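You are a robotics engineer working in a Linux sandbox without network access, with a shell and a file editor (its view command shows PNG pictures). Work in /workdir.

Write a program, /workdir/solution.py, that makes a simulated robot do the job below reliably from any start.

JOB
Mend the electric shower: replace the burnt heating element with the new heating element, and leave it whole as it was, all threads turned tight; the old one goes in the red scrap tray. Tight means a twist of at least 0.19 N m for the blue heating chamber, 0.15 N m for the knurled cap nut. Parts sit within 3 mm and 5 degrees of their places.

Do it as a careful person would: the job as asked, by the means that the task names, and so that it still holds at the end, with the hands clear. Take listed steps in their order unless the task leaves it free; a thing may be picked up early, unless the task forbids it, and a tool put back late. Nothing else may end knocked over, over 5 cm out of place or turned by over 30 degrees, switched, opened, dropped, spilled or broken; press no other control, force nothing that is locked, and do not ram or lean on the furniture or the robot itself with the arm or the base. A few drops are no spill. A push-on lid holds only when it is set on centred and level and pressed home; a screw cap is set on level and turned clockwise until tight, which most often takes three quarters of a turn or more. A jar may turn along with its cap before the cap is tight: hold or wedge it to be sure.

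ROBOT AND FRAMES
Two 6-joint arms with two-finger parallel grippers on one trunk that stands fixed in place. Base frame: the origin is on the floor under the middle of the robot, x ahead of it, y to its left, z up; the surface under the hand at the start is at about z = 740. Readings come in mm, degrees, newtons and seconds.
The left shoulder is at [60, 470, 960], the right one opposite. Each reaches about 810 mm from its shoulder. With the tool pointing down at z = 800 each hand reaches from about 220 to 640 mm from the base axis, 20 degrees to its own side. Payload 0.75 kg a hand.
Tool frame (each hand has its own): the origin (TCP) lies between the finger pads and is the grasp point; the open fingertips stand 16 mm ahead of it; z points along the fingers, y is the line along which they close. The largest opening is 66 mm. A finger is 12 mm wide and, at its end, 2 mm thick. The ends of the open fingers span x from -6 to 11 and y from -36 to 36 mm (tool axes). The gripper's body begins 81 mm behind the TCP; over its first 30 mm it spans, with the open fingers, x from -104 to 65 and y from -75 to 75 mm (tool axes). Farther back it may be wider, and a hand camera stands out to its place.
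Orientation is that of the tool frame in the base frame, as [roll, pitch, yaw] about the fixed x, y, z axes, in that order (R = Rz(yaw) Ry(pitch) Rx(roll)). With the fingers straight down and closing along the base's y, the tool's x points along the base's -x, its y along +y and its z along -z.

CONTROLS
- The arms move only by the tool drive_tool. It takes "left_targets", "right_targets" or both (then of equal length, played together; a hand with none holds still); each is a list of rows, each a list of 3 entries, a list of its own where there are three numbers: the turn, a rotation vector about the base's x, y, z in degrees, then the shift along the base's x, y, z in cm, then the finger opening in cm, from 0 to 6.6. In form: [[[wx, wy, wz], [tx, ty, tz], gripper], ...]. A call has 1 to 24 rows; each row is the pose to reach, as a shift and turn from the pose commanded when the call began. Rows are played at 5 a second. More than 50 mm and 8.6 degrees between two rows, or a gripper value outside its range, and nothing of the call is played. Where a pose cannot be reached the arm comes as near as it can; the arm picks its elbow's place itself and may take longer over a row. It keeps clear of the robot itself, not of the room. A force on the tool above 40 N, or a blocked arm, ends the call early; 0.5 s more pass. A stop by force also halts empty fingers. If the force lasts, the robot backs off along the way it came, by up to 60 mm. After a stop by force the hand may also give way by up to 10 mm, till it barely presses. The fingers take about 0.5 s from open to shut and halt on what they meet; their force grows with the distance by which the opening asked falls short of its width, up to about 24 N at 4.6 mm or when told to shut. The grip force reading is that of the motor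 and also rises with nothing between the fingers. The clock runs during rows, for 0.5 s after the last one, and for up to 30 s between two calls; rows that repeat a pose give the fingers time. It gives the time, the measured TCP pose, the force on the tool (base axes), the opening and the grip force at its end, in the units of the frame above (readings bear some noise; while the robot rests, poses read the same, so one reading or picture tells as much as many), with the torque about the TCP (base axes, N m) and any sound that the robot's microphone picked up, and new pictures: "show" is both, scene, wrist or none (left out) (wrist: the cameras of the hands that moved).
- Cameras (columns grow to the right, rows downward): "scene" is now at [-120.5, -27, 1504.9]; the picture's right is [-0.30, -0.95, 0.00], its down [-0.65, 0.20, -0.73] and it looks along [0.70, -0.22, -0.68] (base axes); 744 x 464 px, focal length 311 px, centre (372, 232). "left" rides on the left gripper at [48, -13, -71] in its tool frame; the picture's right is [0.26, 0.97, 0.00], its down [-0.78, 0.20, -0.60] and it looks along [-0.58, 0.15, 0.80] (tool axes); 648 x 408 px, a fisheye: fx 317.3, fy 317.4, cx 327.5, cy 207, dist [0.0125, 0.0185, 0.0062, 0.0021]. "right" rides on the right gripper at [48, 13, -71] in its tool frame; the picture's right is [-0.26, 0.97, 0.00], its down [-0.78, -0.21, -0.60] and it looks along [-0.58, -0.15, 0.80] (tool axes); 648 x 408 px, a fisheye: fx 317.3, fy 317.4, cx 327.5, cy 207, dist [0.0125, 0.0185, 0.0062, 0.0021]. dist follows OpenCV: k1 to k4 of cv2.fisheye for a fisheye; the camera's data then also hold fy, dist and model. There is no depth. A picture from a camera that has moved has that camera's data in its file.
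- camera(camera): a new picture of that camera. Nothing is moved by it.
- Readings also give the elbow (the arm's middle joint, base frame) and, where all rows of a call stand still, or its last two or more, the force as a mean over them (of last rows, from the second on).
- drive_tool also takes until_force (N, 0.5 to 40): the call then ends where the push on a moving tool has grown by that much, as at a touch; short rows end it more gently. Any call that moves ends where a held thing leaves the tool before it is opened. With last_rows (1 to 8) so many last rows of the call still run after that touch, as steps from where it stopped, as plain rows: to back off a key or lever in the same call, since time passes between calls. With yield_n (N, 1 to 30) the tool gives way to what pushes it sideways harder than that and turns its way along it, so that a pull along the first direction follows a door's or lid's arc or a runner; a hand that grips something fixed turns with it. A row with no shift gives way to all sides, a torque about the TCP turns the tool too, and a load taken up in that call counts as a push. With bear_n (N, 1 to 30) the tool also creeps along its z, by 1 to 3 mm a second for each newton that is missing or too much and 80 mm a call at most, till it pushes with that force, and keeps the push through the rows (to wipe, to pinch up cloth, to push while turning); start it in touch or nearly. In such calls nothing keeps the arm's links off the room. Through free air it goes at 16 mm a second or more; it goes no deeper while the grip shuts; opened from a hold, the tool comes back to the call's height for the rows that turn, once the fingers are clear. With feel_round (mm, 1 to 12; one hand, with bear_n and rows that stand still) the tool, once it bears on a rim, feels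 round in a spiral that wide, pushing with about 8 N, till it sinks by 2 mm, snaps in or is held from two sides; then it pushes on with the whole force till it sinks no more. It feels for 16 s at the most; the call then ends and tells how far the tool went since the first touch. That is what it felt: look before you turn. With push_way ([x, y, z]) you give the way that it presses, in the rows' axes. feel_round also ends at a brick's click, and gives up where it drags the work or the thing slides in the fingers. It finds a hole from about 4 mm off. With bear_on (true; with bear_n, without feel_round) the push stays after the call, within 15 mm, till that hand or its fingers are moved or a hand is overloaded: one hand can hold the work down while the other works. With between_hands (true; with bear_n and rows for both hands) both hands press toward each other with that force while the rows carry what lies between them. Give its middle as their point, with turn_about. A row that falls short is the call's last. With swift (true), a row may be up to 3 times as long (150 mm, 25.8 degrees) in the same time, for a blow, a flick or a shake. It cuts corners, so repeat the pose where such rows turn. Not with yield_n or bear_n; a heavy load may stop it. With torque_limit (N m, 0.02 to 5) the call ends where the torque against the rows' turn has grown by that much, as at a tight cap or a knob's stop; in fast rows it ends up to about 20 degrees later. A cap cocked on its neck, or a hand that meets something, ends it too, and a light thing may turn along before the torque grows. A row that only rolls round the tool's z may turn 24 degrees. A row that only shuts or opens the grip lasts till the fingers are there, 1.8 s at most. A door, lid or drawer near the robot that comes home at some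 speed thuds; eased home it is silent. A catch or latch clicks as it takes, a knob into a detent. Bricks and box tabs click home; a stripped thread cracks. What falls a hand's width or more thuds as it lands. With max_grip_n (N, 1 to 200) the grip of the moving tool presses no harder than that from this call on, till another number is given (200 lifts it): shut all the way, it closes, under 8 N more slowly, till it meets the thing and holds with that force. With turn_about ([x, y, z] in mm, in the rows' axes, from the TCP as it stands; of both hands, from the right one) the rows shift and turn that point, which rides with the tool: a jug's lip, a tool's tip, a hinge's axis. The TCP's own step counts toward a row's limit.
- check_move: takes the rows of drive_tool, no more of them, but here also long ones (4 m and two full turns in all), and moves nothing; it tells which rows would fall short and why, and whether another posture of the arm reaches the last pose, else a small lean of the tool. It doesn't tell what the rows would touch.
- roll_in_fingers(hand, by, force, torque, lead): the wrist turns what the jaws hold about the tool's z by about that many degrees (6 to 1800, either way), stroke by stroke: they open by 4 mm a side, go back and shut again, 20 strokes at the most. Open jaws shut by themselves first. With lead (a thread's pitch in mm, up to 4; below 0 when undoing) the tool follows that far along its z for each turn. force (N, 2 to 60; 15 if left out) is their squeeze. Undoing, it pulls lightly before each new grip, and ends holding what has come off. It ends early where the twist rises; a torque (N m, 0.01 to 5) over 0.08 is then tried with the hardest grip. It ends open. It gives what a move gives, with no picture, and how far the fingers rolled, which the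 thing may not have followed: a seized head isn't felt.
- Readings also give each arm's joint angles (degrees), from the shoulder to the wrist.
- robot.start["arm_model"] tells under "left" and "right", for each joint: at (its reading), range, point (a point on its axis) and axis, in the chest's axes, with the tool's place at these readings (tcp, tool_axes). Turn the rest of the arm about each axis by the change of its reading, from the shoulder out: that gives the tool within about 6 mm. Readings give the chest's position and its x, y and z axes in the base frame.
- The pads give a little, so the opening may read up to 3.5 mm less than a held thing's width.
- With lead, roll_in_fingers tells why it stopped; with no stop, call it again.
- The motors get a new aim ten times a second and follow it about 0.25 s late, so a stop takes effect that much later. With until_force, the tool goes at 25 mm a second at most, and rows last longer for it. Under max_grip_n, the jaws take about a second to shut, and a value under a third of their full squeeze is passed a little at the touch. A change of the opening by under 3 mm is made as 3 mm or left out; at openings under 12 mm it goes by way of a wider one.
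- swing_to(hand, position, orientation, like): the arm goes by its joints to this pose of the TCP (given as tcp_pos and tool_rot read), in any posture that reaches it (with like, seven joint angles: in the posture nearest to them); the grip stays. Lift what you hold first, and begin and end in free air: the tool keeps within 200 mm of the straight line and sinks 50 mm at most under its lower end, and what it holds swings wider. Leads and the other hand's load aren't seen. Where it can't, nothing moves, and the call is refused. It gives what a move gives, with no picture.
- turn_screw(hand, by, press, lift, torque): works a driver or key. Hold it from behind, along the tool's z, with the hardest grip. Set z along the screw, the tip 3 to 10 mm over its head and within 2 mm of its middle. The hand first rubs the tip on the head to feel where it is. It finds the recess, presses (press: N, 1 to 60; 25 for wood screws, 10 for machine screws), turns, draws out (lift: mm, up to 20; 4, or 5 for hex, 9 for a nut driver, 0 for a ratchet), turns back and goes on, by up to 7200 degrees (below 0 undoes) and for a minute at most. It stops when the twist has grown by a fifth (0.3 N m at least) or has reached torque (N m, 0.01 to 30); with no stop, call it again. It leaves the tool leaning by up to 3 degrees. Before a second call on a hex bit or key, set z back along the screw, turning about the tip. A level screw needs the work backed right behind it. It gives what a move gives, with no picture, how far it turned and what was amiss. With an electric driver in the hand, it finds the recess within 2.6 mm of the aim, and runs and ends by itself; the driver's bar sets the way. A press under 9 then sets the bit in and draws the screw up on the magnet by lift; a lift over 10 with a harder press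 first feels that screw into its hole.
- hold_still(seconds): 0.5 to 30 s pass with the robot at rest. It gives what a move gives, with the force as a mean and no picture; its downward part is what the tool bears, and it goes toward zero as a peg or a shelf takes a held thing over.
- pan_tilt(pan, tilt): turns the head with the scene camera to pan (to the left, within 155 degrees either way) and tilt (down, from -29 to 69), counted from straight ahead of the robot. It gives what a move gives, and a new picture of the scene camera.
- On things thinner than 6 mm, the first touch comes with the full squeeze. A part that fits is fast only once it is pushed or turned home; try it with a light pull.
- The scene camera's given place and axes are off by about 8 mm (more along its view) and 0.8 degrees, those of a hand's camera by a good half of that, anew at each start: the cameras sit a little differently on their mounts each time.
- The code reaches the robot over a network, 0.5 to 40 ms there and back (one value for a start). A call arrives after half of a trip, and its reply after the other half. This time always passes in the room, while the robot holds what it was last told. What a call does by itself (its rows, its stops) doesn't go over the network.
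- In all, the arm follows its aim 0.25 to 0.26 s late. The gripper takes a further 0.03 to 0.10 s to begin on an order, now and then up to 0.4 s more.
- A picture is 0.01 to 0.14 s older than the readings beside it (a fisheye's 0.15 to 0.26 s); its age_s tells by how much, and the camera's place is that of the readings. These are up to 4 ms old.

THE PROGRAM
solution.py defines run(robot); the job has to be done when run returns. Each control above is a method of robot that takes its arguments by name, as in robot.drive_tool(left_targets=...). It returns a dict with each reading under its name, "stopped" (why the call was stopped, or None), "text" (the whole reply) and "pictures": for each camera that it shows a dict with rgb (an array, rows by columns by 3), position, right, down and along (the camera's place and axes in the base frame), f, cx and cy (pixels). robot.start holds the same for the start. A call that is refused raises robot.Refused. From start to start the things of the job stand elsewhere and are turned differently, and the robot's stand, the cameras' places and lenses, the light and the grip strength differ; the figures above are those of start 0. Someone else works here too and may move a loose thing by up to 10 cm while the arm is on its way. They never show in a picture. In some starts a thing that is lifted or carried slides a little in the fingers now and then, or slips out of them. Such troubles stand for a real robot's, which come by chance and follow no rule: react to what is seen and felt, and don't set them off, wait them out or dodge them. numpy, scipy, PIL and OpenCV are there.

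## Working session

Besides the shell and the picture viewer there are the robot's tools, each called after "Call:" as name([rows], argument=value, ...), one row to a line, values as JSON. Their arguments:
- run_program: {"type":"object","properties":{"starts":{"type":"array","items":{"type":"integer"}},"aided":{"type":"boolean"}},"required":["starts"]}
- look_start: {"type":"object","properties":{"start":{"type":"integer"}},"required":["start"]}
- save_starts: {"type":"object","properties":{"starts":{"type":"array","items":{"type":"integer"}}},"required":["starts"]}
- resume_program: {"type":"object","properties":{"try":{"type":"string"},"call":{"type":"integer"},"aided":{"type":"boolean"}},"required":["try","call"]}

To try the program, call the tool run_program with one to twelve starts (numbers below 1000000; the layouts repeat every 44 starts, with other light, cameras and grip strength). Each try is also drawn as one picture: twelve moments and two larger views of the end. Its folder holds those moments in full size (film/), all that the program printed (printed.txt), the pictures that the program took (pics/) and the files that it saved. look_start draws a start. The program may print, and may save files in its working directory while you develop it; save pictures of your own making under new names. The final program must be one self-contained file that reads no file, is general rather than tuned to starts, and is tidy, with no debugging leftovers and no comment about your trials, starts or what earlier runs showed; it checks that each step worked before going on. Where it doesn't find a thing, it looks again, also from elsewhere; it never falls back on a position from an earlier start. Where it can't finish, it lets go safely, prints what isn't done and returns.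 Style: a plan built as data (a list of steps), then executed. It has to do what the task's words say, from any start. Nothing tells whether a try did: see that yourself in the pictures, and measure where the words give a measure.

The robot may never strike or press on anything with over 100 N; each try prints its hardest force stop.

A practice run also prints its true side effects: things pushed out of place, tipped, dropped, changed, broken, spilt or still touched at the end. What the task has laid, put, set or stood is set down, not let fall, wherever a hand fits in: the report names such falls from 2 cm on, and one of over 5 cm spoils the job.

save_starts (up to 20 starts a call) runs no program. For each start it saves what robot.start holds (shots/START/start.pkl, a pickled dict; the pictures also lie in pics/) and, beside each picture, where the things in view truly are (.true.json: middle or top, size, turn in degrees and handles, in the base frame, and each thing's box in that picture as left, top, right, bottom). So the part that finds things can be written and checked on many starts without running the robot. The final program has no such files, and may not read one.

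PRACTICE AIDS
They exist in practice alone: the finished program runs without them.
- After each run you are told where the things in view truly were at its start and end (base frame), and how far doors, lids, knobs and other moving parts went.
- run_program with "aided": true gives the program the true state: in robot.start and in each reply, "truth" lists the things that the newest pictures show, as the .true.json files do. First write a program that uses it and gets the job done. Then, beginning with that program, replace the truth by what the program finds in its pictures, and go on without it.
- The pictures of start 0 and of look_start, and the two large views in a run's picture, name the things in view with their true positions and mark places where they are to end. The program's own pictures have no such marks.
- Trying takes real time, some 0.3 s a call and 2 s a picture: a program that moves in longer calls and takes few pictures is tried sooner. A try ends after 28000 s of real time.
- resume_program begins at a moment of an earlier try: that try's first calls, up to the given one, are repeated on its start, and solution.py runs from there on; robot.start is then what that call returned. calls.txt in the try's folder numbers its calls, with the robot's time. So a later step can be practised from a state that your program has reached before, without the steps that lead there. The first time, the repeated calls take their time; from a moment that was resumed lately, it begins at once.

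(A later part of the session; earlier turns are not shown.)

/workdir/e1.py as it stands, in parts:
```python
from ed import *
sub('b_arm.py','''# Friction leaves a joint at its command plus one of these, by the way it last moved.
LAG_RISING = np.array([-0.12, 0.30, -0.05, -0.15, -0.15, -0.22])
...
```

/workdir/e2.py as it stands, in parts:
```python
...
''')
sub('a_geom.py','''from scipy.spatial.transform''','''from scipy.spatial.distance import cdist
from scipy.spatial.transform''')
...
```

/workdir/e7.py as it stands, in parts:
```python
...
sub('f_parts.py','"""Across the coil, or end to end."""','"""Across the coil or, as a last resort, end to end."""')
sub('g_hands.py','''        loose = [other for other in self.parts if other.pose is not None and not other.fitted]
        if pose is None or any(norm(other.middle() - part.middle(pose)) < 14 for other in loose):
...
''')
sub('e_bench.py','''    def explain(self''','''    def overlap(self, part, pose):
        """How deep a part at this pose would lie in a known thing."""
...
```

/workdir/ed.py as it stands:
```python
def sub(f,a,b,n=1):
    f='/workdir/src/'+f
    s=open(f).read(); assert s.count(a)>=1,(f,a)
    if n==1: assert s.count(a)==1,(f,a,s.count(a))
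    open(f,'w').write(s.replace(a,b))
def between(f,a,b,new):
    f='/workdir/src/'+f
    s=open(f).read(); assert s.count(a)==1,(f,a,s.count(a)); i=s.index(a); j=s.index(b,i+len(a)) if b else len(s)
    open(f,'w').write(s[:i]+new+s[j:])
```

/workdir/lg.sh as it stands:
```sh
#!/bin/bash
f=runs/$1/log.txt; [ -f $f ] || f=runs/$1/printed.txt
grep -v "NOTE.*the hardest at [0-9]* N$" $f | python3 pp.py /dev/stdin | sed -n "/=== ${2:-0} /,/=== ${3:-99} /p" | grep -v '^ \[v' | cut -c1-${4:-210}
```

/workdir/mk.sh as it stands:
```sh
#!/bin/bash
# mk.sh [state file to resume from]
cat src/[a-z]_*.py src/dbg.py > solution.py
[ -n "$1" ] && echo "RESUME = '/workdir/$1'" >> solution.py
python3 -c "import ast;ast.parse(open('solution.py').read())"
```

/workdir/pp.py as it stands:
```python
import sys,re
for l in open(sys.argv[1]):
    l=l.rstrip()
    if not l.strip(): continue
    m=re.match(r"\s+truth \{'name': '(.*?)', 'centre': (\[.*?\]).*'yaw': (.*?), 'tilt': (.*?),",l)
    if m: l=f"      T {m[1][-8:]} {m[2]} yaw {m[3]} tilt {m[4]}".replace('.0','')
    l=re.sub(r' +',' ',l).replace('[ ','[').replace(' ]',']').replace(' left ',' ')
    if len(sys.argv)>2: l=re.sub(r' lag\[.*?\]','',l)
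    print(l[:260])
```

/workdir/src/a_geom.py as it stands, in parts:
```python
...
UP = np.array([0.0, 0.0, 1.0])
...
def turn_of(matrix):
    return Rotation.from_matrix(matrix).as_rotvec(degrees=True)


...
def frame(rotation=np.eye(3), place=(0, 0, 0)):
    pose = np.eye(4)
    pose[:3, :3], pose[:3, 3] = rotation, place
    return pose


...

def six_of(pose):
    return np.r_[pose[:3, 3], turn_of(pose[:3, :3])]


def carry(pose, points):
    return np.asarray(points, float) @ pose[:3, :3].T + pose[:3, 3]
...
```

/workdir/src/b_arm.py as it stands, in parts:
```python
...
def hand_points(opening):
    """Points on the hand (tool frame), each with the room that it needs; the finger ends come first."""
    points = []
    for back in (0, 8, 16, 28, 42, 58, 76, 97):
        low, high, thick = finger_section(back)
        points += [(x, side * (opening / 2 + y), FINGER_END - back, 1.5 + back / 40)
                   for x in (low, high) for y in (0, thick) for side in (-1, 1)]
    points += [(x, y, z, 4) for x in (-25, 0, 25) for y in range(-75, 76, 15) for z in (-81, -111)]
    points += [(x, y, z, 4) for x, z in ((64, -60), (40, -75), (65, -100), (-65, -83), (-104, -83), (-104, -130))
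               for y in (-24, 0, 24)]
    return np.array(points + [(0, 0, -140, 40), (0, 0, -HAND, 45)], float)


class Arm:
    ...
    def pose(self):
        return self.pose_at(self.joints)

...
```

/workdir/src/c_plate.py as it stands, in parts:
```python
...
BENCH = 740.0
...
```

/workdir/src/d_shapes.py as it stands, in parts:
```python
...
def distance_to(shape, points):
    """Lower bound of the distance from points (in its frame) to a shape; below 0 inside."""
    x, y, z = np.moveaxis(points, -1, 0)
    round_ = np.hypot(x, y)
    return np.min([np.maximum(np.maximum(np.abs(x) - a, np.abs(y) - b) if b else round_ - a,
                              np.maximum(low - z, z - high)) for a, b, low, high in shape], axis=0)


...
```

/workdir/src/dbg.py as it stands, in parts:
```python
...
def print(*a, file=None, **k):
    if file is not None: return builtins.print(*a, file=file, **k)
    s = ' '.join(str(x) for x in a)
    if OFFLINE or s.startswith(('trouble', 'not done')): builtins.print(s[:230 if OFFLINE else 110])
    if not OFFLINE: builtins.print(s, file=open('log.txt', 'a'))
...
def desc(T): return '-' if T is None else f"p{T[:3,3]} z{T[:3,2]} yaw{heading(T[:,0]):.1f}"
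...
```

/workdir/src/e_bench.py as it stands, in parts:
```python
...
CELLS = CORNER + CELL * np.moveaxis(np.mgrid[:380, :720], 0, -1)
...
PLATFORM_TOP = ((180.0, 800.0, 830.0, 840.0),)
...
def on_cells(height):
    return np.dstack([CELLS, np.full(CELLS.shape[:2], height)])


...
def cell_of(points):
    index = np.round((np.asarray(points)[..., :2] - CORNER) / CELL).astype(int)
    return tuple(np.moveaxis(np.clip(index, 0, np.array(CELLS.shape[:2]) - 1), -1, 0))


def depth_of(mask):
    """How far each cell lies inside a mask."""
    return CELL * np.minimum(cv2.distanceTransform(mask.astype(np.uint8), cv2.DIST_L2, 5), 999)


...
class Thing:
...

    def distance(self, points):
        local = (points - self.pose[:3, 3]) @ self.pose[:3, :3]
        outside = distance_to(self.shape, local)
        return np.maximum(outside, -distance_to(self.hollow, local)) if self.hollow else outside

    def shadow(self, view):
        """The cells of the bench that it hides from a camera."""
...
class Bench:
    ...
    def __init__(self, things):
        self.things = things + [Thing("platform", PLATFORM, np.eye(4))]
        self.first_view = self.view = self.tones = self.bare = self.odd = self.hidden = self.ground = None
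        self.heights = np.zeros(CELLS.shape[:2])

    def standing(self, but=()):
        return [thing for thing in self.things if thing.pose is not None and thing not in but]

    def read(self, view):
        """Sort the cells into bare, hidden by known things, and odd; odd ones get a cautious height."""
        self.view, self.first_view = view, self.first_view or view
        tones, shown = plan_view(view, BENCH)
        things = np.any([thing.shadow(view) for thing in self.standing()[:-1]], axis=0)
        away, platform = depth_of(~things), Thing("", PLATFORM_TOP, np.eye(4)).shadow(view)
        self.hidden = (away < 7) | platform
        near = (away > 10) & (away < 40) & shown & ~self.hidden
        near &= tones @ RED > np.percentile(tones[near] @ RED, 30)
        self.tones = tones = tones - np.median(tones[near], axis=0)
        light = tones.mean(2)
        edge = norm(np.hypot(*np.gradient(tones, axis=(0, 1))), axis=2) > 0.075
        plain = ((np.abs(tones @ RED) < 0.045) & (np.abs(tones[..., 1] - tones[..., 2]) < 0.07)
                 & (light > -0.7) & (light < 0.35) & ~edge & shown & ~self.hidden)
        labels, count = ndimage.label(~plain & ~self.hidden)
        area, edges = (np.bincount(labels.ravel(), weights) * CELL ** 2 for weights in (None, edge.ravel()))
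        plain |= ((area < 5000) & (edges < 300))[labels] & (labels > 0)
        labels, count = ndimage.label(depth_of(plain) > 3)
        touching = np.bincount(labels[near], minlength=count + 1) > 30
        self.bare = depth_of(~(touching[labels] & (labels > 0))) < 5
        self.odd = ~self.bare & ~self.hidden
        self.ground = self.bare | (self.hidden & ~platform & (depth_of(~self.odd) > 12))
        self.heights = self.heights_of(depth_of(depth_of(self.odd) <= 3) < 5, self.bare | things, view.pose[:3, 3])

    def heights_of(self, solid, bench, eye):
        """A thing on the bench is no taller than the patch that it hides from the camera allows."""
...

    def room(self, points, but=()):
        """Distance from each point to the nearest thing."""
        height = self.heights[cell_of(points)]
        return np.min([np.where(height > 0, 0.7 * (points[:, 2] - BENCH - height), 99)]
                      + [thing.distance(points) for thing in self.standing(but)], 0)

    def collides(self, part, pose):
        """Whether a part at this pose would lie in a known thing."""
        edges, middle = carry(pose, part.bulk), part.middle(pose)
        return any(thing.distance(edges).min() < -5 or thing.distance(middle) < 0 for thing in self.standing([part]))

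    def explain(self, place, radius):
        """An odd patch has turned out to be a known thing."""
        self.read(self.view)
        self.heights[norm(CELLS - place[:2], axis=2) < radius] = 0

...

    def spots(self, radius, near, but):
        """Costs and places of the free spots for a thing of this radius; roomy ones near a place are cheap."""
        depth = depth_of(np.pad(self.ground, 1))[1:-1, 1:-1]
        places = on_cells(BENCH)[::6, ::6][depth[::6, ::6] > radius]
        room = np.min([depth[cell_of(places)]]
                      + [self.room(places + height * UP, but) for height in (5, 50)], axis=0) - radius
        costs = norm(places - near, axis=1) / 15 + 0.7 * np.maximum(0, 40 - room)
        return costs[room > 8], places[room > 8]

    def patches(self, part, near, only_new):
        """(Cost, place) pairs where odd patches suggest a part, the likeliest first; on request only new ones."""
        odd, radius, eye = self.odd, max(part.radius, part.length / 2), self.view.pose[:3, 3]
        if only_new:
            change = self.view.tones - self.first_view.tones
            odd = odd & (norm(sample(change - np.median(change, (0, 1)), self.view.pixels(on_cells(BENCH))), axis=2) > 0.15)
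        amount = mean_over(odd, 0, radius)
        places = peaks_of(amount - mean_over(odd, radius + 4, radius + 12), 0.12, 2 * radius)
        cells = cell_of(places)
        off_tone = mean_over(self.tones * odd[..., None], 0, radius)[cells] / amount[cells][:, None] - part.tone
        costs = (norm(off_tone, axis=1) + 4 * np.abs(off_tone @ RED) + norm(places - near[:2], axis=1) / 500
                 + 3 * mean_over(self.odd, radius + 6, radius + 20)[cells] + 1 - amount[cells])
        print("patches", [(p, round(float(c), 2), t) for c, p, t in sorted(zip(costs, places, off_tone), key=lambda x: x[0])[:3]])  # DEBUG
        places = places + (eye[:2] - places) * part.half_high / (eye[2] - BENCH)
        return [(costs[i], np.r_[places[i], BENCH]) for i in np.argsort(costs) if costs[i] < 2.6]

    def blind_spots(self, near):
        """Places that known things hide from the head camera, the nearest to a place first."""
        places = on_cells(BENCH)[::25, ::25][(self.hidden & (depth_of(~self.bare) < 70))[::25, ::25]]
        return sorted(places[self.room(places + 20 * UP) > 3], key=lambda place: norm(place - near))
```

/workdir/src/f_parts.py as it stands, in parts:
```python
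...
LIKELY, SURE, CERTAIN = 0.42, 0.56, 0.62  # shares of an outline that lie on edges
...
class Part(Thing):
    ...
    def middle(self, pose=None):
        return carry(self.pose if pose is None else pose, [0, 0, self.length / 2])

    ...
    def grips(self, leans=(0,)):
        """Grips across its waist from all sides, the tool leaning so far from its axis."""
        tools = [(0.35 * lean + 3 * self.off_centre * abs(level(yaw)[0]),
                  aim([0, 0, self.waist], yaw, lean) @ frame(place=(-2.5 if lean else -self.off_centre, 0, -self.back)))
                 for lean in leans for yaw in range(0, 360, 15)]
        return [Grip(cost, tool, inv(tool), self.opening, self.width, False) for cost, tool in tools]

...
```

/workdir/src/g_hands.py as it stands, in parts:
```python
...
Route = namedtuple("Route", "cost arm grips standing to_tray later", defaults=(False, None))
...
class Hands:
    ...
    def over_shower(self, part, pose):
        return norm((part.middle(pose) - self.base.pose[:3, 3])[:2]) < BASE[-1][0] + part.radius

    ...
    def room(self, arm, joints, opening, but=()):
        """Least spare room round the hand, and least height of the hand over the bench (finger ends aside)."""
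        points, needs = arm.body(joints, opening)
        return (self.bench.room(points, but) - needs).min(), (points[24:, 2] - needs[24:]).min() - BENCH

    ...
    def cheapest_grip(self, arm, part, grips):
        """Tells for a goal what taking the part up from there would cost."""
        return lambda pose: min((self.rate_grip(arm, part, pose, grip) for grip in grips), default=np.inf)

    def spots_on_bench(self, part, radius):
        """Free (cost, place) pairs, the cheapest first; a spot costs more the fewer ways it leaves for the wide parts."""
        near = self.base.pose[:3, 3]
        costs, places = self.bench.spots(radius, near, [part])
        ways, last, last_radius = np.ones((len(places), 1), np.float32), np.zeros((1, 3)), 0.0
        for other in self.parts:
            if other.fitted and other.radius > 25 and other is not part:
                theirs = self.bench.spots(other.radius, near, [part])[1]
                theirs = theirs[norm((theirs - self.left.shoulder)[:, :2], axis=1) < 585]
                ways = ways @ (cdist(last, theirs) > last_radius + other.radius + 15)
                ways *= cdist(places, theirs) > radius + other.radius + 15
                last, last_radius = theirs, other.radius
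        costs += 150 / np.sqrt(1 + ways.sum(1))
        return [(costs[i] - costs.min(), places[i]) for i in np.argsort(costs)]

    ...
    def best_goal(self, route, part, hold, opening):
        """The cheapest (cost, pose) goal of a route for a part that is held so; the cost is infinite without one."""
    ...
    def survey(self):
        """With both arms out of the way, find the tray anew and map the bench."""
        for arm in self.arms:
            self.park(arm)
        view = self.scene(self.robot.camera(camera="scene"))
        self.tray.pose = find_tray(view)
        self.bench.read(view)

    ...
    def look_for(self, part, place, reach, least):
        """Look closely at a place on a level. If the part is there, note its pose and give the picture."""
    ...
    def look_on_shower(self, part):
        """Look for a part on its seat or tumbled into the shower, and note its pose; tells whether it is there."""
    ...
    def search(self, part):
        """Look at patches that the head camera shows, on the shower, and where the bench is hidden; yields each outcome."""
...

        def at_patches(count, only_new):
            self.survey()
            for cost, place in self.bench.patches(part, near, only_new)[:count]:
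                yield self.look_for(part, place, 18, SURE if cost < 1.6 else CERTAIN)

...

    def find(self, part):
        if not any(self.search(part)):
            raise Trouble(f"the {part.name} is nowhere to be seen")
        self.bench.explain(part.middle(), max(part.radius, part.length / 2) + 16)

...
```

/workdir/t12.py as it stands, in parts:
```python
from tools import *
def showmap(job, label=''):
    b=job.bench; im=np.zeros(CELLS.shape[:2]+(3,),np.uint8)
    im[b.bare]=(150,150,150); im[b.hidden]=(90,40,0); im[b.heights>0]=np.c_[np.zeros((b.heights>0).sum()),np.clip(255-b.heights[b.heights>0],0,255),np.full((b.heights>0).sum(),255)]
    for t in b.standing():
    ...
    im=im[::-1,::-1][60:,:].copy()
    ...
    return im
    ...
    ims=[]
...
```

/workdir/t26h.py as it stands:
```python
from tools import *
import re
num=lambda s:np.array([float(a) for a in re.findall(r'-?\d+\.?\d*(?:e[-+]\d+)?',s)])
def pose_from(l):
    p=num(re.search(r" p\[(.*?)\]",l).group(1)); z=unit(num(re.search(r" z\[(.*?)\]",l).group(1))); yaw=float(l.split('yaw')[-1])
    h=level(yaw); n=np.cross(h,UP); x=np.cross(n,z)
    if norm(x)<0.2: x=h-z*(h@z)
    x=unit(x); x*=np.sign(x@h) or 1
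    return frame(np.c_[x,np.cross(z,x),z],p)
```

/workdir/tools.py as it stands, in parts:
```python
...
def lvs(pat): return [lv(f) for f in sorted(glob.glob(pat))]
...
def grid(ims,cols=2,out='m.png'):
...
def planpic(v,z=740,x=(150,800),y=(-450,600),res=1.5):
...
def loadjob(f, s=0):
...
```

```bash
cd /workdir && python3 - <<'E'
from ed import *
sub('a_geom.py','''def six_of(pose):
    return np.r_[pose[:3, 3], turn_of(pose[:3, :3])]


''','')
sub('b_arm.py','''    points += [(x, y, z, 4) for x, z in ((64, -60), (40, -75), (65, -100), (-65, -83), (-104, -83), (-104, -130))
               for y in (-24, 0, 24)]
''','''    camera = ((40, -75), (52, -68), (64, -60), (65, -80), (65, -100))
    heel = ((-45, -83), (-65, -83), (-85, -83), (-104, -83), (-104, -106), (-104, -130))
    points += [(x, y, z, 4) for x, z in camera + heel for y in (-24, 0, 24)]
''')
sub('e_bench.py','''    def distance(self, points):
        local = (points - self.pose[:3, 3]) @ self.pose[:3, :3]
        outside = distance_to(self.shape, local)
        return np.maximum(outside, -distance_to(self.hollow, local)) if self.hollow else outside
''','''    def distance(self, points, slim=True):
        """How far points are from it; its hollow counts as room only for the points of something slim."""
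        local = (points - self.pose[:3, 3]) @ self.pose[:3, :3]
        outside = distance_to(self.shape, local)
        return np.where(slim, np.maximum(outside, -distance_to(self.hollow, local)), outside) if self.hollow else outside
''')
sub('e_bench.py','''        self.first_view = self.view = self.tones = self.bare = self.odd = self.hidden = self.ground = None
        self.heights = np.zeros(CELLS.shape[:2])
''','''        self.first_view = self.view = self.tones = None
        self.bare = self.odd = self.hidden = self.shaded = self.ground = None
        self.heights = self.ramp = np.zeros(CELLS.shape[:2])
''')
sub('e_bench.py','''        away, platform = depth_of(~things), Thing("", PLATFORM_TOP, np.eye(4)).shadow(view)
        self.hidden = (away < 7) | platform
''','''        away, self.shaded = depth_of(~things), Thing("platform", PLATFORM_TOP, np.eye(4)).shadow(view)
        self.hidden = (away < 7) | self.shaded
''')
sub('e_bench.py','(self.hidden & ~platform & (depth_of(~self.odd) > 12))','(self.hidden & ~self.shaded & (depth_of(~self.odd) > 12))')
sub('e_bench.py','''self.bare | things, view.pose[:3, 3])
''','''self.bare | things, view.pose[:3, 3])
        self.ramp = 45 + 2 * depth_of(~self.bare)
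''')
between('e_bench.py','    def room(self, points, but=()):','    def collides(','''    def room(self, points, but=(), slim=True):
        """Distance from each point to the nearest thing.

        A tall odd thing may lean back, so over a steep ramp from its foot there is just enough room."""
        cells, over = cell_of(points), points[:, 2] - BENCH
        odd = np.maximum(0.7 * (over - self.heights[cells]), np.minimum(0.7 * (over - self.ramp[cells]), 4))
        return np.min([np.where(self.heights[cells] > 0, odd, 99)]
                      + [thing.distance(points, slim) for thing in self.standing(but)], 0)

''')
between('e_bench.py','    def spots(self, radius, near, but):','    def patches(','''    def spots(self, radius, near, but):
        """Costs and places of the free spots for a thing of this radius; roomy ones near a place are cheap.

        A wide thing may reach into the strip that the robot's platform hides."""
        footing, clear = (depth_of(np.pad(mask, 1))[1:-1, 1:-1] for mask in (self.ground, self.ground | self.shaded))
        places = on_cells(BENCH)[::6, ::6][footing[::6, ::6] > min(radius, 36) + 8]
        room = np.min([clear[cell_of(places)]] + [self.room(places + height * UP, but) for height in (5, 50)], axis=0)
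        costs = norm(places - near, axis=1) / 15 + 0.7 * np.maximum(0, radius + 40 - np.minimum(room, footing[cell_of(places)]))
        return costs[room > radius + 8], places[room > radius + 8]

''')
sub('g_hands.py','''        return (self.bench.room(points, but) - needs).min(),''','''        return (self.bench.room(points, but, slim=needs < 4) - needs).min(),''')
s=open('tools.py').read()
if 'def rejob' not in s:
    open('tools.py','a').write('''
def rejob(f):
    job=loadjob(f); h=job.bench.heights; job.bench.read(job.bench.view); return job
''')
E
cat > t34.py <<'E'
from tools import *
import tools, builtins, re
from t26h import pose_from
tools.print=lambda *a,**k:None
def place_all(job):
    out=[]; left=job.left
    for part in (job.new,job.nut,job.plate,job.chamber):
        if part is job.new: part.pose=None; hold=part.grips()[0].hold
        else: hold=part.grips()[0].hold; part.fitted=False; part.pose=None
        c,g=job.best_goal(Route(0,left,(),True,later=job.cheapest_grip(left,part,part.grips()[::2])),part,hold,part.opening)
        part.pose=g; out.append(f'{c:.0f}@{None if g is None else g[:2,3].round().astype(int)}')
    out.append('| later '+' '.join(f'{job.cheapest_grip(left,p,p.grips()[::2])(p.pose):.0f}' for p in (job.new,job.nut,job.plate,job.chamber) if p.pose is not None))
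    return ' '.join(out)
if __name__=='__main__':
    for d in sorted(glob.glob('runs/02[5-9]_*')+glob.glob('runs/03*')):
        n=int(d.split('start')[1])
        if n%44 not in [int(a) for a in sys.argv[1:]] or not os.path.exists(d+'/state_04.pkl'): continue
        job=loadjob(d+'/state_04.pkl')
        L=[l for l in open(d+'/log.txt').read().split('=== 4')[0].split('\n') if 'sight new' in l and 'p[' in l]
        stood=job.new.pose
        job.new.pose=next((pose_from(l) for l in L if float(re.search(r'\(([\d.]+)',l).group(1))>0.56),stood)
        job.bench.read(job.bench.view); job.bench.heights[norm(CELLS-job.new.middle()[:2],axis=2)<39]=0
        t=time.time(); builtins.print(n%44,d[5:],place_all(job),f'{time.time()-t:.0f}s',flush=True)
E
timeout 570 python3 t34.py 6 17 13 39
```

```text
13 025_start13 8@[372 120] 9@[300 132] 11@[384 228] 28@[276 204] | later 1 5 2 4 1s
17 025_start17 9@[396 120] 12@[396 192] 30@[312 240] 114@[420 240] | later 1 17 4 1 4s
39 025_start39 4@[384 132] 6@[312 132] 1@[504 204] 3@[372 216] | later 1 2 0 1 0s
6 025_start6 4@[300 108] 10@[288  48] 20@[528 120] 12@[396 216] | later 1 0 5 3 2s
13 027_start101 9@[360 120] 15@[288 168] 17@[384 216] 33@[276 228] | later 1 7 2 4 2s
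6 027_start50 4@[300 108] 11@[288  48] 19@[516 108] 13@[396 216] | later 1 0 4 3 2s
13 027_start57 2@[384 120] 10@[300 132] 19@[384 228] 28@[276 204] | later 1 5 2 4 1s
17 027_start61 5@[372 120] 11@[300 120] 17@[396 228] 19@[288 192] | later 1 4 2 3 0s
39 027_start83 4@[384 132] 6@[312 132] 1@[504 204] 3@[372 216] | later 1 2 0 1 0s
6 027_start94 4@[300 108] 13@[396 204] 20@[528 120] 13@[372 -24] | later 1 2 5 4 2s
13 028_start101 9@[372 120] 10@[300 132] 19@[384 216] 28@[276 204] | later 1 5 2 4 1s
13 028_start145 9@[384 120] 10@[312 132] 16@[396 228] 25@[288 204] | later 1 5 3 4 0s
13 028_start189 9@[384 120] 10@[312 132] 19@[384 228] 24@[276 192] | later 1 5 2 4 0s
13 028_start233 10@[396 120] 10@[324 132] 15@[396 228] 23@[288 192] | later 5 5 3 3 0s
13 028_start277 9@[360 120] 10@[288 132] 16@[384 228] 26@[276 204] | later 1 5 3 4 1s
13 028_start57 9@[384 120] 10@[312 132] 18@[384 228] 26@[276 192] | later 1 5 2 4 0s
17 030_start105 5@[372 120] 9@[300 132] 13@[396 228] 23@[288 204] | later 1 4 2 3 1s
39 033_start127 4@[384 132] 6@[312 132] 1@[504 204] 3@[372 216] | later 1 2 0 1 0s
6 033_start138 4@[300 108] 11@[300  48] 21@[528 120] 14@[384 204] | later 1 0 5 1 2s
17 033_start149 6@[360 120] 14@[408 192] 21@[312 228] 19@[420 120] | later 6 85 4 3 2s
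13 033_start321 9@[372 120] 9@[300 132] 17@[384 228] 28@[276 204] | later 1 5 2 4 1s
```

```bash
cd /workdir && cat > t35.py <<'E'
from t34 import *
from t12 import showmap
for d in ('033_start138',):
    job=loadjob(f'runs/{d}/state_04.pkl'); b=job.bench
    b.shaded=Thing("", PLATFORM_TOP, np.eye(4)).shadow(b.view); b.ramp=45+2*depth_of(~b.bare)
    for part in (job.plate,job.chamber):
        c,p=b.spots(part.radius,job.base.pose[:3,3],[]); p=p[norm((p-job.left.shoulder)[:,:2],axis=1)<600]
        builtins.print(part.name,len(p),[(int(x[0]),int(x[1]),int(norm((x-job.left.shoulder)[:2]))) for x in p[:14]])
    job.nut.fitted=False; job.nut.pose=None
    builtins.print([(round(c),p[:2]) for c,p in job.spots_on_bench(job.nut,18)[:8]])
E
python3 t35.py; ./lg.sh 033_start88 10 11 170 | head -24
```

```text
spray plate 13 [(276, 636, 272), (288, 648, 289), (300, 660, 306), (312, 672, 322), (324, 684, 339), (516, 84, 597), (516, 96, 589), (516, 108, 582), (516, 120, 574), (528, 96, 599), (528, 108, 591), (528, 120, 584), (540, 120, 594)]
heating chamber 192 [(264, 420, 210), (264, 432, 207), (264, 444, 205), (264, 456, 204), (264, 468, 204), (264, 576, 229), (264, 588, 235), (264, 600, 241), (264, 612, 248), (264, 624, 255), (264, 636, 263), (264, 648, 270), (264, 660, 278), (264, 672, 287)]
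[(0, array([420., 228.])), (1, array([408., 216.])), (1, array([420., 216.])), (2, array([432., 216.])), (4, array([396., 216.])), (5, array([408., 228.])), (5, array([420., 240.])), (7, array([432., 228.]))]
=== 10 screw on the heating chamber: call 272 t=None cpu=33
 sight heating chamber [] -
trouble (screw on the heating chamber): the heating chamber is not where it was
tray 0.73 [434. -108.] 135.0
patches [(array([532., 212.]), 2.88, array([0.16, -0.01, -0.11])), (array([556., 90.]), 4.05, array([0.31, -0.1 , -0.45])), (array([686., 784.]), 6.2, array([-0.07, -0.46
tray 0.74 [434. -108.] 135.0
patches [(array([532., 212.]), 2.87, array([0.16, -0.01, -0.11])), (array([556., 90.]), 4.07, array([0.3 , -0.11, -0.46])), (array([700., 788.]), 6.3, array([-0.18, -0.56
 sight heating chamber [] -
 sight heating chamber [] -
 sight heating chamber [] -
 sight heating chamber [] -
 sight heating chamber [] -
 sight heating chamber [] -
 sight heating chamber [] -
 sight heating chamber [] -
 sight heating chamber [] -
 sight heating chamber [] -
 sight heating chamber [] -
 sight heating chamber [] -
 sight heating chamber [] -
 sight heating chamber [] -
 sight heating chamber [] -
 sight heating chamber [] -
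 sight heating chamber [] -
```

```bash
cd /workdir && ./lg.sh 033_start88 10 11 150 | sed -n 25,34p; python3 - <<'E'
from ed import *
between('g_hands.py','        def at_patches(count, only_new):','    def find(self, part):','''        def at_patches(count, only_new, least=0.0, most=2.6):
            self.survey()
            patches = [(cost, place) for cost, place in self.bench.patches(part, near, only_new) if least <= cost < most]
            for cost, place in patches[:count]:
                yield self.look_for(part, place, 18, SURE if cost < 1.6 else CERTAIN)

        yield from at_patches(1, lost)
        yield from at_patches(3, lost)
        if lost and all(other.seat < part.seat for other in self.parts if other.fitted):
            yield self.look_on_shower(part)
        if lost and not self.over_shower(part, frame(place=near)):
            yield self.look_for(part, np.r_[near[:2], BENCH], 36, SURE)
        yield from at_patches(2, lost, 2.6, 3.6)
        for place in self.bench.blind_spots(near)[:12]:
            yield self.look_for(part, place, 36, CERTAIN)
        yield from at_patches(3, False)

''')
sub('e_bench.py','for i in np.argsort(costs) if costs[i] < 2.6]','for i in np.argsort(costs)]')
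E
cat > t36.py <<'E'
from t34 import *
def fix(job):
    b=job.bench; b.shaded=Thing("", PLATFORM_TOP, np.eye(4)).shadow(b.view); b.ramp=45+2*depth_of(~b.bare)
job=loadjob('runs/033_start138/state_05.pkl'); fix(job); left=job.left
part=job.plate; part.fitted=False; part.pose=None
c,g=job.best_goal(Route(0,left,(),True,later=job.cheapest_grip(left,part,part.grips()[::2])),part,part.grips()[0].hold,part.opening); builtins.print(c,desc(g))
job=loadjob('runs/033_start149/state_06.pkl'); left=job.left; part=job.chamber; part.fitted=False; part.pose=None
v=[x for x in lvs('runs/033_start149/v*_s06.pkl') if x.dist is None][0]; job.bench.view=v; part.pose=frame(place=(421.9,118,739.6)); job.bench.explain(part.middle(),56)
builtins.print(job.cheapest_grip(left,part,part.grips()[::2])(part.pose))
E
python3 t36.py
```

```text
 sight heating chamber [] -
 NOTE 692.9 hand out of reach, approached as far as the arm can: row 23 (row 23: the arm would meet the robot's body; short by 3.0 mm and 0.0 degrees)
 sight heating chamber [] -
 NOTE 703.4 hand out of reach, approached as far as the arm can: row 11 (row 11: the arm would meet the robot's body; short by 9.0 mm and 0.0 degrees)
 NOTE 704.1 hand out of reach, approached as far as the arm can: row 1 (row 1: the arm would meet the robot's body; short by 9.0 mm and 1.0 degrees)
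 NOTE 704.9 hand out of reach, approached as far as the arm can: row 1 (row 1: the arm would meet the robot's body; short by 9.0 mm and 1.0 degrees)
 NOTE 705.6 hand out of reach, approached as far as the arm can: row 1 (row 1: the arm would meet the robot's body; short by 8.0 mm and 1.0 degrees)
 sight heating chamber [] -
tray 0.74 [434. -108.] 135.0
patches [(array([498., 214.]), 1.74, array([-0.15, -0.23, -0.26])), (array([266., 420.]), 3.28, array([0.54, 0.17, -0.11])), (array([568., 142.]), 3.3
203.01264757101393 p[312. 672. 740.] z[0. 0. 1.] yaw40.0
84.39930365571321
```

```bash
cd /workdir && ./lg.sh 033_start88 10 11 150 | sed -n 34,40p; python3 - <<'E'
from tools import *
vs=[x for x in lvs('runs/033_start88/v*_s10.pkl') if x.dist is None]
job=loadjob('runs/033_start88/state_10.pkl')
print(job.chamber.pose[:3,3],job.plate.pose[:3,3],job.nut.pose[:3,3])
grid([planpic(v,x=(220,700),y=(-200,450),res=1.2) for v in (job.bench.first_view,vs[0])],2)
E
grep -c "would meet the robot" runs/0[23]*/log.txt | grep -v ":0"
```

```text
patches [(array([498., 214.]), 1.74, array([-0.15, -0.23, -0.26])), (array([266., 420.]), 3.28, array([0.54, 0.17, -0.11])), (array([568., 142.]), 3.3
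 sight heating chamber [(0.69, 1.0), (0.28, 0.0), (0.26, 0.0), (0.24, -0.0), (0.23, -0.0)] p[484.39 208.41 739.33] z[0. 0. 1.] yaw0.0
 choose heating chamber 22.7 ('left', 0, 'p[482.82 207.65 787.51] z[0.43 0.25 -0.87] yaw-150.0', 66.0)
 sight heating chamber [(0.65, 1.0)] p[483.66 208.6 739.55] z[0.01 0. 1.] yaw0.0
 gripped [0.18 -0.58 0.87] t=739.0 p[482.66 207.18 788.6] tilt[25.11 14.03] F[0.5 -0.4 -0.2] T[-0.07 -0.04 -0.03] w53.1
 sight heating chamber [(0.64, 1.0)] p[431.5 203.06 772.57] z[-0. 0. 1.] yaw19.8
 hold changed by [0.15 0.52 0.62 -0.1 0.22 -0.]
[468.71 287.26 740.  ] [335.14 288.82 740.  ] [301.29 -14.21 740.  ]
runs/026_start13/log.txt:31
runs/033_start88/log.txt:5
```

View /workdir/m.png

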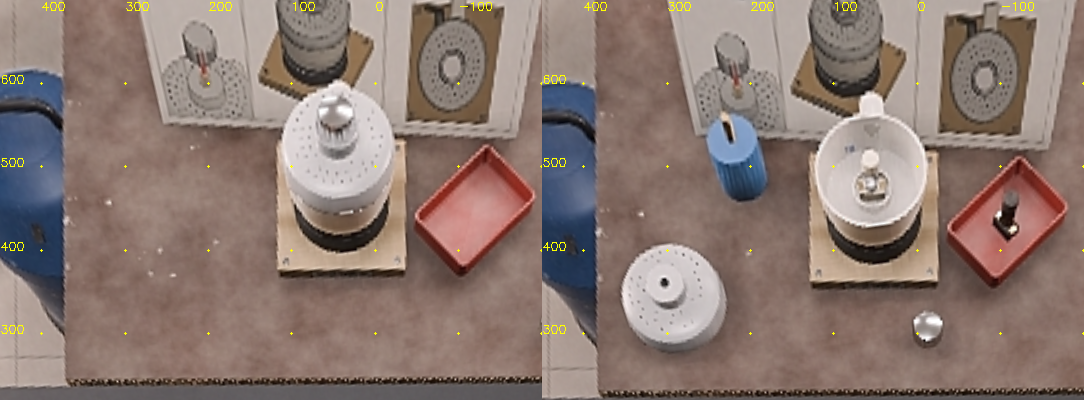

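```bash
cd /workdir && ./mk.sh && cp -r src old/src_034 && rm -rf runs/00* runs/01*
```

```text
(no output)
```

Call:
run_program(starts=[138,149,98,182,226,193,237,89,90,91,92,93])

```text
start 138: the program ran to its end; ended at 773 s after 473 calls; force stops 0; side effects: none; picture: runs/034_start138/film.png
truly, at the start (base frame, mm): grey spray plate middle [269.0, 262.0, 840.0], turned -45.0 degrees; new heating element middle [275.0, 45.0, 749.0], turned -46.0 degrees; knurled cap nut middle [269.0, 262.0, 868.0], turned -45.0 degrees; scrap top [402.0, 97.0, 744.0], turned -3.0 degrees; leaflet middle [476.0, 413.0, 873.0], turned -53.0 degrees; red scrap tray middle [402.0, 97.0, 752.0], turned -3.0 degrees; notched timber block middle [502.0, -134.0, 765.0], turned -41.0 degrees; red grommet middle [594.0, 14.0, 749.0], turned -45.0 degrees; punched steel stud middle [640.0, -53.0, 757.0], turned 42.0 degrees
truly, at the end (base frame, mm): grey spray plate middle [269.0, 261.0, 840.0], turned 75.0 degrees; knurled cap nut middle [269.0, 262.0, 868.0], turned -168.0 degrees; burnt heating element middle [400.0, 93.0, 767.0], turned 180.0 degrees; scrap top [402.0, 97.0, 744.0], turned -3.0 degrees; leaflet middle [476.0, 413.0, 873.0], turned -53.0 degrees
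trouble (take off the spray plate): the spray plate slipped from the fingers

start 149: the program ran to its end; ended at 797 s after 480 calls; force stops 0; side effects: none; picture: runs/034_start149/film.png
truly, at the start (base frame, mm): grey spray plate middle [375.0, -5.0, 840.0], turned -90.0 degrees; new heating element middle [293.0, -129.0, 749.0], turned -66.0 degrees; knurled cap nut middle [375.0, -5.0, 868.0], turned -90.0 degrees; scrap top [352.0, -262.0, 744.0], turned -1.0 degrees; red scrap tray middle [352.0, -262.0, 752.0], turned -1.0 degrees; leaflet middle [620.0, 30.0, 873.0], turned -81.0 degrees; red grommet middle [430.0, -410.0, 749.0], turned -90.0 degrees; notched timber block middle [260.0, -450.0, 765.0], turned -86.0 degrees; punched steel stud middle [415.0, -490.0, 757.0], turned -3.0 degrees
truly, at the end (base frame, mm): grey spray plate middle [376.0, -6.0, 840.0], turned -90.0 degrees; knurled cap nut middle [375.0, -5.0, 868.0], turned -108.0 degrees; burnt heating element middle [358.0, -262.0, 767.0], turned -168.0 degrees; scrap top [353.0, -262.0, 744.0], turned -1.0 degrees; notched timber block middle [260.0, -450.0, 765.0], turned -86.0 degrees; punched steel stud middle [415.0, -490.0, 757.0], turned -3.0 degrees; red grommet middle [430.0, -410.0, 749.0], turned -90.0 degrees; yellow conduit middle [344.0, -685.0, 762.0], turned -90.0 degrees; red scrap tray middle [353.0, -262.0, 752.0], turned -1.0 degrees; head track middle [260.0, -710.0, 755.0], turned -92.0 degrees
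trouble (screw on the cap nut): the cap nut slipped from the fingers

start 98: the program ran to its end; ended at 704 s after 449 calls; force stops 0; side effects: none; picture: runs/034_start98/film.png
truly, at the start (base frame, mm): grey spray plate middle [425.0, 45.0, 840.0], turned -90.0 degrees; new heating element middle [281.0, -100.0, 749.0], turned -26.0 degrees; knurled cap nut middle [425.0, 45.0, 868.0], turned -90.0 degrees; scrap top [491.0, -95.0, 744.0], turned -88.0 degrees; red scrap tray middle [491.0, -95.0, 752.0], turned -88.0 degrees; red grommet middle [480.0, -360.0, 749.0], turned -90.0 degrees; notched timber block middle [310.0, -400.0, 765.0], turned -86.0 degrees; punched steel stud middle [465.0, -440.0, 757.0], turned -3.0 degrees; leaflet middle [695.0, -60.0, 873.0], turned -97.0 degrees
truly, at the end (base frame, mm): grey spray plate middle [424.0, 46.0, 840.0], turned -90.0 degrees; knurled cap nut middle [425.0, 45.0, 868.0], turned 153.0 degrees; burnt heating element middle [475.0, -100.0, 767.0], turned -138.0 degrees; scrap top [491.0, -95.0, 744.0], turned -88.0 degrees; notched timber block middle [310.0, -400.0, 765.0], turned -86.0 degrees; punched steel stud middle [465.0, -440.0, 757.0], turned -3.0 degrees; yellow conduit middle [394.0, -635.0, 762.0], turned -90.0 degrees; head track middle [310.0, -660.0, 755.0], turned -92.0 degrees; red grommet middle [480.0, -360.0, 749.0], turned -90.0 degrees
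trouble (stand the new element ready): the new element is not where it was

start 182: the program ran to its end; ended at 611 s after 375 calls; force stops 0; side effects: none; picture: runs/034_start182/film.png
truly, at the start (base frame, mm): grey spray plate middle [269.0, 262.0, 840.0], turned -45.0 degrees; new heating element middle [275.0, 45.0, 749.0], turned -46.0 degrees; knurled cap nut middle [269.0, 262.0, 868.0], turned -45.0 degrees; scrap top [402.0, 97.0, 744.0], turned -3.0 degrees; leaflet middle [476.0, 413.0, 873.0], turned -53.0 degrees; head track middle [686.0, -318.0, 755.0], turned -47.0 degrees; notched timber block middle [502.0, -134.0, 765.0], turned -41.0 degrees
truly, at the end (base frame, mm): grey spray plate middle [270.0, 262.0, 840.0], turned -46.0 degrees; knurled cap nut middle [269.0, 262.0, 868.0], turned -126.0 degrees; burnt heating element middle [400.0, 96.0, 767.0], turned -100.0 degrees; scrap top [402.0, 97.0, 744.0], turned -3.0 degrees; leaflet middle [476.0, 413.0, 873.0], turned -53.0 degrees

start 226: the program ran to its end; ended at 656 s after 412 calls; force stops 0; side effects: none; picture: runs/034_start226/film.png
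truly, at the start (base frame, mm): grey spray plate middle [269.0, 262.0, 840.0], turned -45.0 degrees; new heating element middle [275.0, 45.0, 749.0], turned -46.0 degrees; knurled cap nut middle [269.0, 262.0, 868.0], turned -45.0 degrees; scrap top [402.0, 97.0, 744.0], turned -3.0 degrees; leaflet middle [476.0, 413.0, 873.0], turned -53.0 degrees; red scrap tray middle [402.0, 97.0, 752.0], turned -3.0 degrees; notched timber block middle [502.0, -134.0, 765.0], turned -41.0 degrees; red grommet middle [594.0, 14.0, 749.0], turned -45.0 degrees; punched steel stud middle [640.0, -53.0, 757.0], turned 42.0 degrees
truly, at the end (base frame, mm): grey spray plate middle [270.0, 261.0, 840.0], turned -45.0 degrees; knurled cap nut middle [269.0, 262.0, 868.0], turned -173.0 degrees; burnt heating element middle [404.0, 99.0, 767.0], turned 179.0 degrees; scrap top [402.0, 97.0, 744.0], turned -3.0 degrees; leaflet middle [476.0, 413.0, 873.0], turned -53.0 degrees

start 193: the program ran to its end; ended at 974 s after 573 calls; force stops 0; side effects: none; picture: runs/034_start193/film.png
truly, at the start (base frame, mm): grey spray plate middle [375.0, -5.0, 840.0], turned -90.0 degrees; new heating element middle [294.0, -129.0, 749.0], turned -66.0 degrees; knurled cap nut middle [375.0, -5.0, 868.0], turned -90.0 degrees; scrap top [353.0, -262.0, 744.0], turned -1.0 degrees; red scrap tray middle [353.0, -262.0, 752.0], turned -1.0 degrees; leaflet middle [620.0, 30.0, 873.0], turned -81.0 degrees; notched timber block middle [260.0, -450.0, 765.0], turned -86.0 degrees; red grommet middle [430.0, -410.0, 749.0], turned -90.0 degrees
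truly, at the end (base frame, mm): grey spray plate middle [376.0, -5.0, 840.0], turned -91.0 degrees; knurled cap nut middle [375.0, -5.0, 868.0], turned 170.0 degrees; burnt heating element middle [353.0, -263.0, 767.0], turned 171.0 degrees; scrap top [353.0, -262.0, 744.0], turned -1.0 degrees; notched timber block middle [260.0, -450.0, 765.0], turned -86.0 degrees; punched steel stud middle [415.0, -490.0, 757.0], turned -3.0 degrees; red grommet middle [430.0, -410.0, 749.0], turned -90.0 degrees; yellow conduit middle [344.0, -685.0, 762.0], turned -90.0 degrees; red scrap tray middle [353.0, -262.0, 752.0], turned -1.0 degrees; head track middle [260.0, -710.0, 755.0], turned -92.0 degrees
trouble (plug in the new element): the new element lies askew in the fingers
trouble (plug in the new element): the new element is not where it was
trouble (screw on the heating chamber): the heating chamber is not where it was
trouble (set on the spray plate): the spray plate slipped from the fingers

start 237: the program ran to its end; ended at 787 s after 467 calls; force stops 0; side effects: none; picture: runs/034_start237/film.png
truly, at the start (base frame, mm): grey spray plate middle [375.0, -5.0, 840.0], turned -90.0 degrees; new heating element middle [293.0, -129.0, 749.0], turned -66.0 degrees; knurled cap nut middle [375.0, -5.0, 868.0], turned -90.0 degrees; scrap top [352.0, -262.0, 744.0], turned -1.0 degrees; red scrap tray middle [352.0, -262.0, 752.0], turned -1.0 degrees; red grommet middle [430.0, -410.0, 749.0], turned -90.0 degrees; notched timber block middle [260.0, -450.0, 765.0], turned -86.0 degrees; punched steel stud middle [415.0, -490.0, 757.0], turned -3.0 degrees; leaflet middle [620.0, 30.0, 873.0], turned -81.0 degrees
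truly, at the end (base frame, mm): grey spray plate middle [375.0, -6.0, 840.0], turned -90.0 degrees; knurled cap nut middle [375.0, -5.0, 868.0], turned 171.0 degrees; burnt heating element middle [353.0, -262.0, 767.0], turned -179.0 degrees; scrap top [353.0, -262.0, 744.0], turned -1.0 degrees; notched timber block middle [260.0, -450.0, 765.0], turned -86.0 degrees; punched steel stud middle [415.0, -490.0, 757.0], turned -3.0 degrees; red grommet middle [430.0, -410.0, 749.0], turned -90.0 degrees; yellow conduit middle [344.0, -685.0, 762.0], turned -90.0 degrees; red scrap tray middle [353.0, -262.0, 752.0], turned -1.0 degrees; head track middle [260.0, -710.0, 755.0], turned -92.0 degrees
trouble (set on the spray plate): the spray plate slipped from the fingers

start 89: the program ran to its end; ended at 615 s after 408 calls; force stops 0; side effects: none; picture: runs/034_start89/film.png
truly, at the start (base frame, mm): grey spray plate middle [425.0, 45.0, 840.0], turned -90.0 degrees; new heating element middle [270.0, 22.0, 749.0], turned -171.0 degrees; knurled cap nut middle [425.0, 45.0, 868.0], turned -90.0 degrees; scrap top [354.0, -153.0, 744.0], turned -36.0 degrees; red scrap tray middle [354.0, -153.0, 752.0], turned -36.0 degrees; leaflet middle [679.0, -6.0, 873.0], turned -76.0 degrees; notched timber block middle [310.0, -400.0, 765.0], turned -86.0 degrees
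truly, at the end (base frame, mm): grey spray plate middle [425.0, 44.0, 840.0], turned -90.0 degrees; knurled cap nut middle [425.0, 45.0, 868.0], turned -34.0 degrees; burnt heating element middle [354.0, -154.0, 767.0], turned -140.0 degrees; scrap top [354.0, -153.0, 744.0], turned -36.0 degrees; notched timber block middle [310.0, -400.0, 765.0], turned -86.0 degrees; punched steel stud middle [465.0, -440.0, 757.0], turned -3.0 degrees; yellow conduit middle [394.0, -635.0, 762.0], turned -90.0 degrees; head track middle [310.0, -660.0, 755.0], turned -92.0 degrees; red grommet middle [480.0, -360.0, 749.0], turned -90.0 degrees

start 90: the program ran to its end; ended at 614 s after 391 calls; force stops 0; side effects: none; picture: runs/034_start90/film.png
truly, at the start (base frame, mm): grey spray plate middle [475.0, 195.0, 840.0], turned -90.0 degrees; new heating element middle [409.0, 80.0, 749.0], turned -47.0 degrees; knurled cap nut middle [475.0, 195.0, 868.0], turned -90.0 degrees; scrap top [391.0, -78.0, 744.0], turned -67.0 degrees; red scrap tray middle [391.0, -78.0, 752.0], turned -67.0 degrees; notched timber block middle [360.0, -250.0, 765.0], turned -86.0 degrees; red grommet middle [530.0, -210.0, 749.0], turned -90.0 degrees
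truly, at the end (base frame, mm): grey spray plate middle [476.0, 195.0, 840.0], turned -93.0 degrees; knurled cap nut middle [475.0, 195.0, 868.0], turned -151.0 degrees; burnt heating element middle [398.0, -89.0, 767.0], turned -141.0 degrees; scrap top [392.0, -79.0, 744.0], turned -67.0 degrees; head track middle [360.0, -510.0, 755.0], turned -92.0 degrees; yellow conduit middle [444.0, -485.0, 762.0], turned -90.0 degrees; notched timber block middle [360.0, -250.0, 765.0], turned -86.0 degrees; punched steel stud middle [515.0, -290.0, 757.0], turned -3.0 degrees

start 91: the program ran to its end; ended at 621 s after 402 calls; force stops 0; side effects: none; picture: runs/034_start91/film.png
truly, at the start (base frame, mm): grey spray plate middle [475.0, 95.0, 840.0], turned -90.0 degrees; new heating element middle [379.0, -27.0, 749.0], turned -177.0 degrees; knurled cap nut middle [475.0, 95.0, 868.0], turned -90.0 degrees; scrap top [482.0, -68.0, 744.0], turned -105.0 degrees; red scrap tray middle [482.0, -68.0, 752.0], turned -105.0 degrees; notched timber block middle [360.0, -350.0, 765.0], turned -86.0 degrees; red grommet middle [530.0, -310.0, 749.0], turned -90.0 degrees; leaflet middle [713.0, 194.0, 873.0], turned -84.0 degrees; punched steel stud middle [515.0, -390.0, 757.0], turned -3.0 degrees
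truly, at the end (base frame, mm): grey spray plate middle [476.0, 94.0, 840.0], turned -91.0 degrees; knurled cap nut middle [475.0, 95.0, 868.0], turned -32.0 degrees; burnt heating element middle [479.0, -66.0, 767.0], turned -158.0 degrees; scrap top [482.0, -68.0, 744.0], turned -105.0 degrees; notched timber block middle [360.0, -350.0, 765.0], turned -86.0 degrees; head track middle [360.0, -610.0, 755.0], turned -92.0 degrees; yellow conduit middle [444.0, -585.0, 762.0], turned -90.0 degrees; punched steel stud middle [515.0, -390.0, 757.0], turned -3.0 degrees; red grommet middle [530.0, -310.0, 749.0], turned -90.0 degrees

start 92: the program ran to its end; ended at 677 s after 438 calls; force stops 0; side effects: none; picture: runs/034_start92/film.png
truly, at the start (base frame, mm): grey spray plate middle [425.0, 145.0, 840.0], turned -90.0 degrees; new heating element middle [314.0, 136.0, 749.0], turned 166.0 degrees; knurled cap nut middle [425.0, 145.0, 868.0], turned -90.0 degrees; scrap top [356.0, -16.0, 744.0], turned 148.0 degrees; red scrap tray middle [356.0, -16.0, 752.0], turned 148.0 degrees; notched timber block middle [310.0, -300.0, 765.0], turned -86.0 degrees; red grommet middle [480.0, -260.0, 749.0], turned -90.0 degrees
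truly, at the end (base frame, mm): grey spray plate middle [426.0, 144.0, 840.0], turned -93.0 degrees; knurled cap nut middle [425.0, 145.0, 868.0], turned -126.0 degrees; burnt heating element middle [358.0, -19.0, 767.0], turned -170.0 degrees; scrap top [356.0, -16.0, 744.0], turned 148.0 degrees; head track middle [310.0, -560.0, 755.0], turned -92.0 degrees; yellow conduit middle [394.0, -535.0, 762.0], turned -90.0 degrees; notched timber block middle [310.0, -300.0, 765.0], turned -86.0 degrees; punched steel stud middle [465.0, -340.0, 757.0], turned -3.0 degrees; red grommet middle [480.0, -260.0, 749.0], turned -90.0 degrees
trouble (stand the new element ready): the new element slipped from the fingers

start 93: the program ran to its end; ended at 643 s after 432 calls; force stops 0; side effects: none; picture: runs/034_start93/film.png
truly, at the start (base frame, mm): grey spray plate middle [425.0, 45.0, 840.0], turned -90.0 degrees; new heating element middle [314.0, 60.0, 749.0], turned -102.0 degrees; knurled cap nut middle [425.0, 45.0, 868.0], turned -90.0 degrees; scrap top [371.0, -178.0, 744.0], turned -37.0 degrees; red scrap tray middle [371.0, -178.0, 752.0], turned -37.0 degrees; leaflet middle [604.0, -72.0, 873.0], turned -88.0 degrees; notched timber block middle [310.0, -400.0, 765.0], turned -86.0 degrees; red grommet middle [480.0, -360.0, 749.0], turned -90.0 degrees; punched steel stud middle [465.0, -440.0, 757.0], turned -3.0 degrees
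truly, at the end (base frame, mm): grey spray plate middle [426.0, 45.0, 840.0], turned -90.0 degrees; knurled cap nut middle [425.0, 45.0, 868.0], turned -27.0 degrees; burnt heating element middle [371.0, -180.0, 767.0], turned -161.0 degrees; scrap top [371.0, -178.0, 744.0], turned -37.0 degrees; notched timber block middle [310.0, -400.0, 765.0], turned -86.0 degrees; punched steel stud middle [465.0, -440.0, 757.0], turned -3.0 degrees; yellow conduit middle [394.0, -635.0, 762.0], turned -90.0 degrees; head track middle [310.0, -660.0, 755.0], turned -92.0 degrees; red grommet middle [480.0, -360.0, 749.0], turned -90.0 degrees
```

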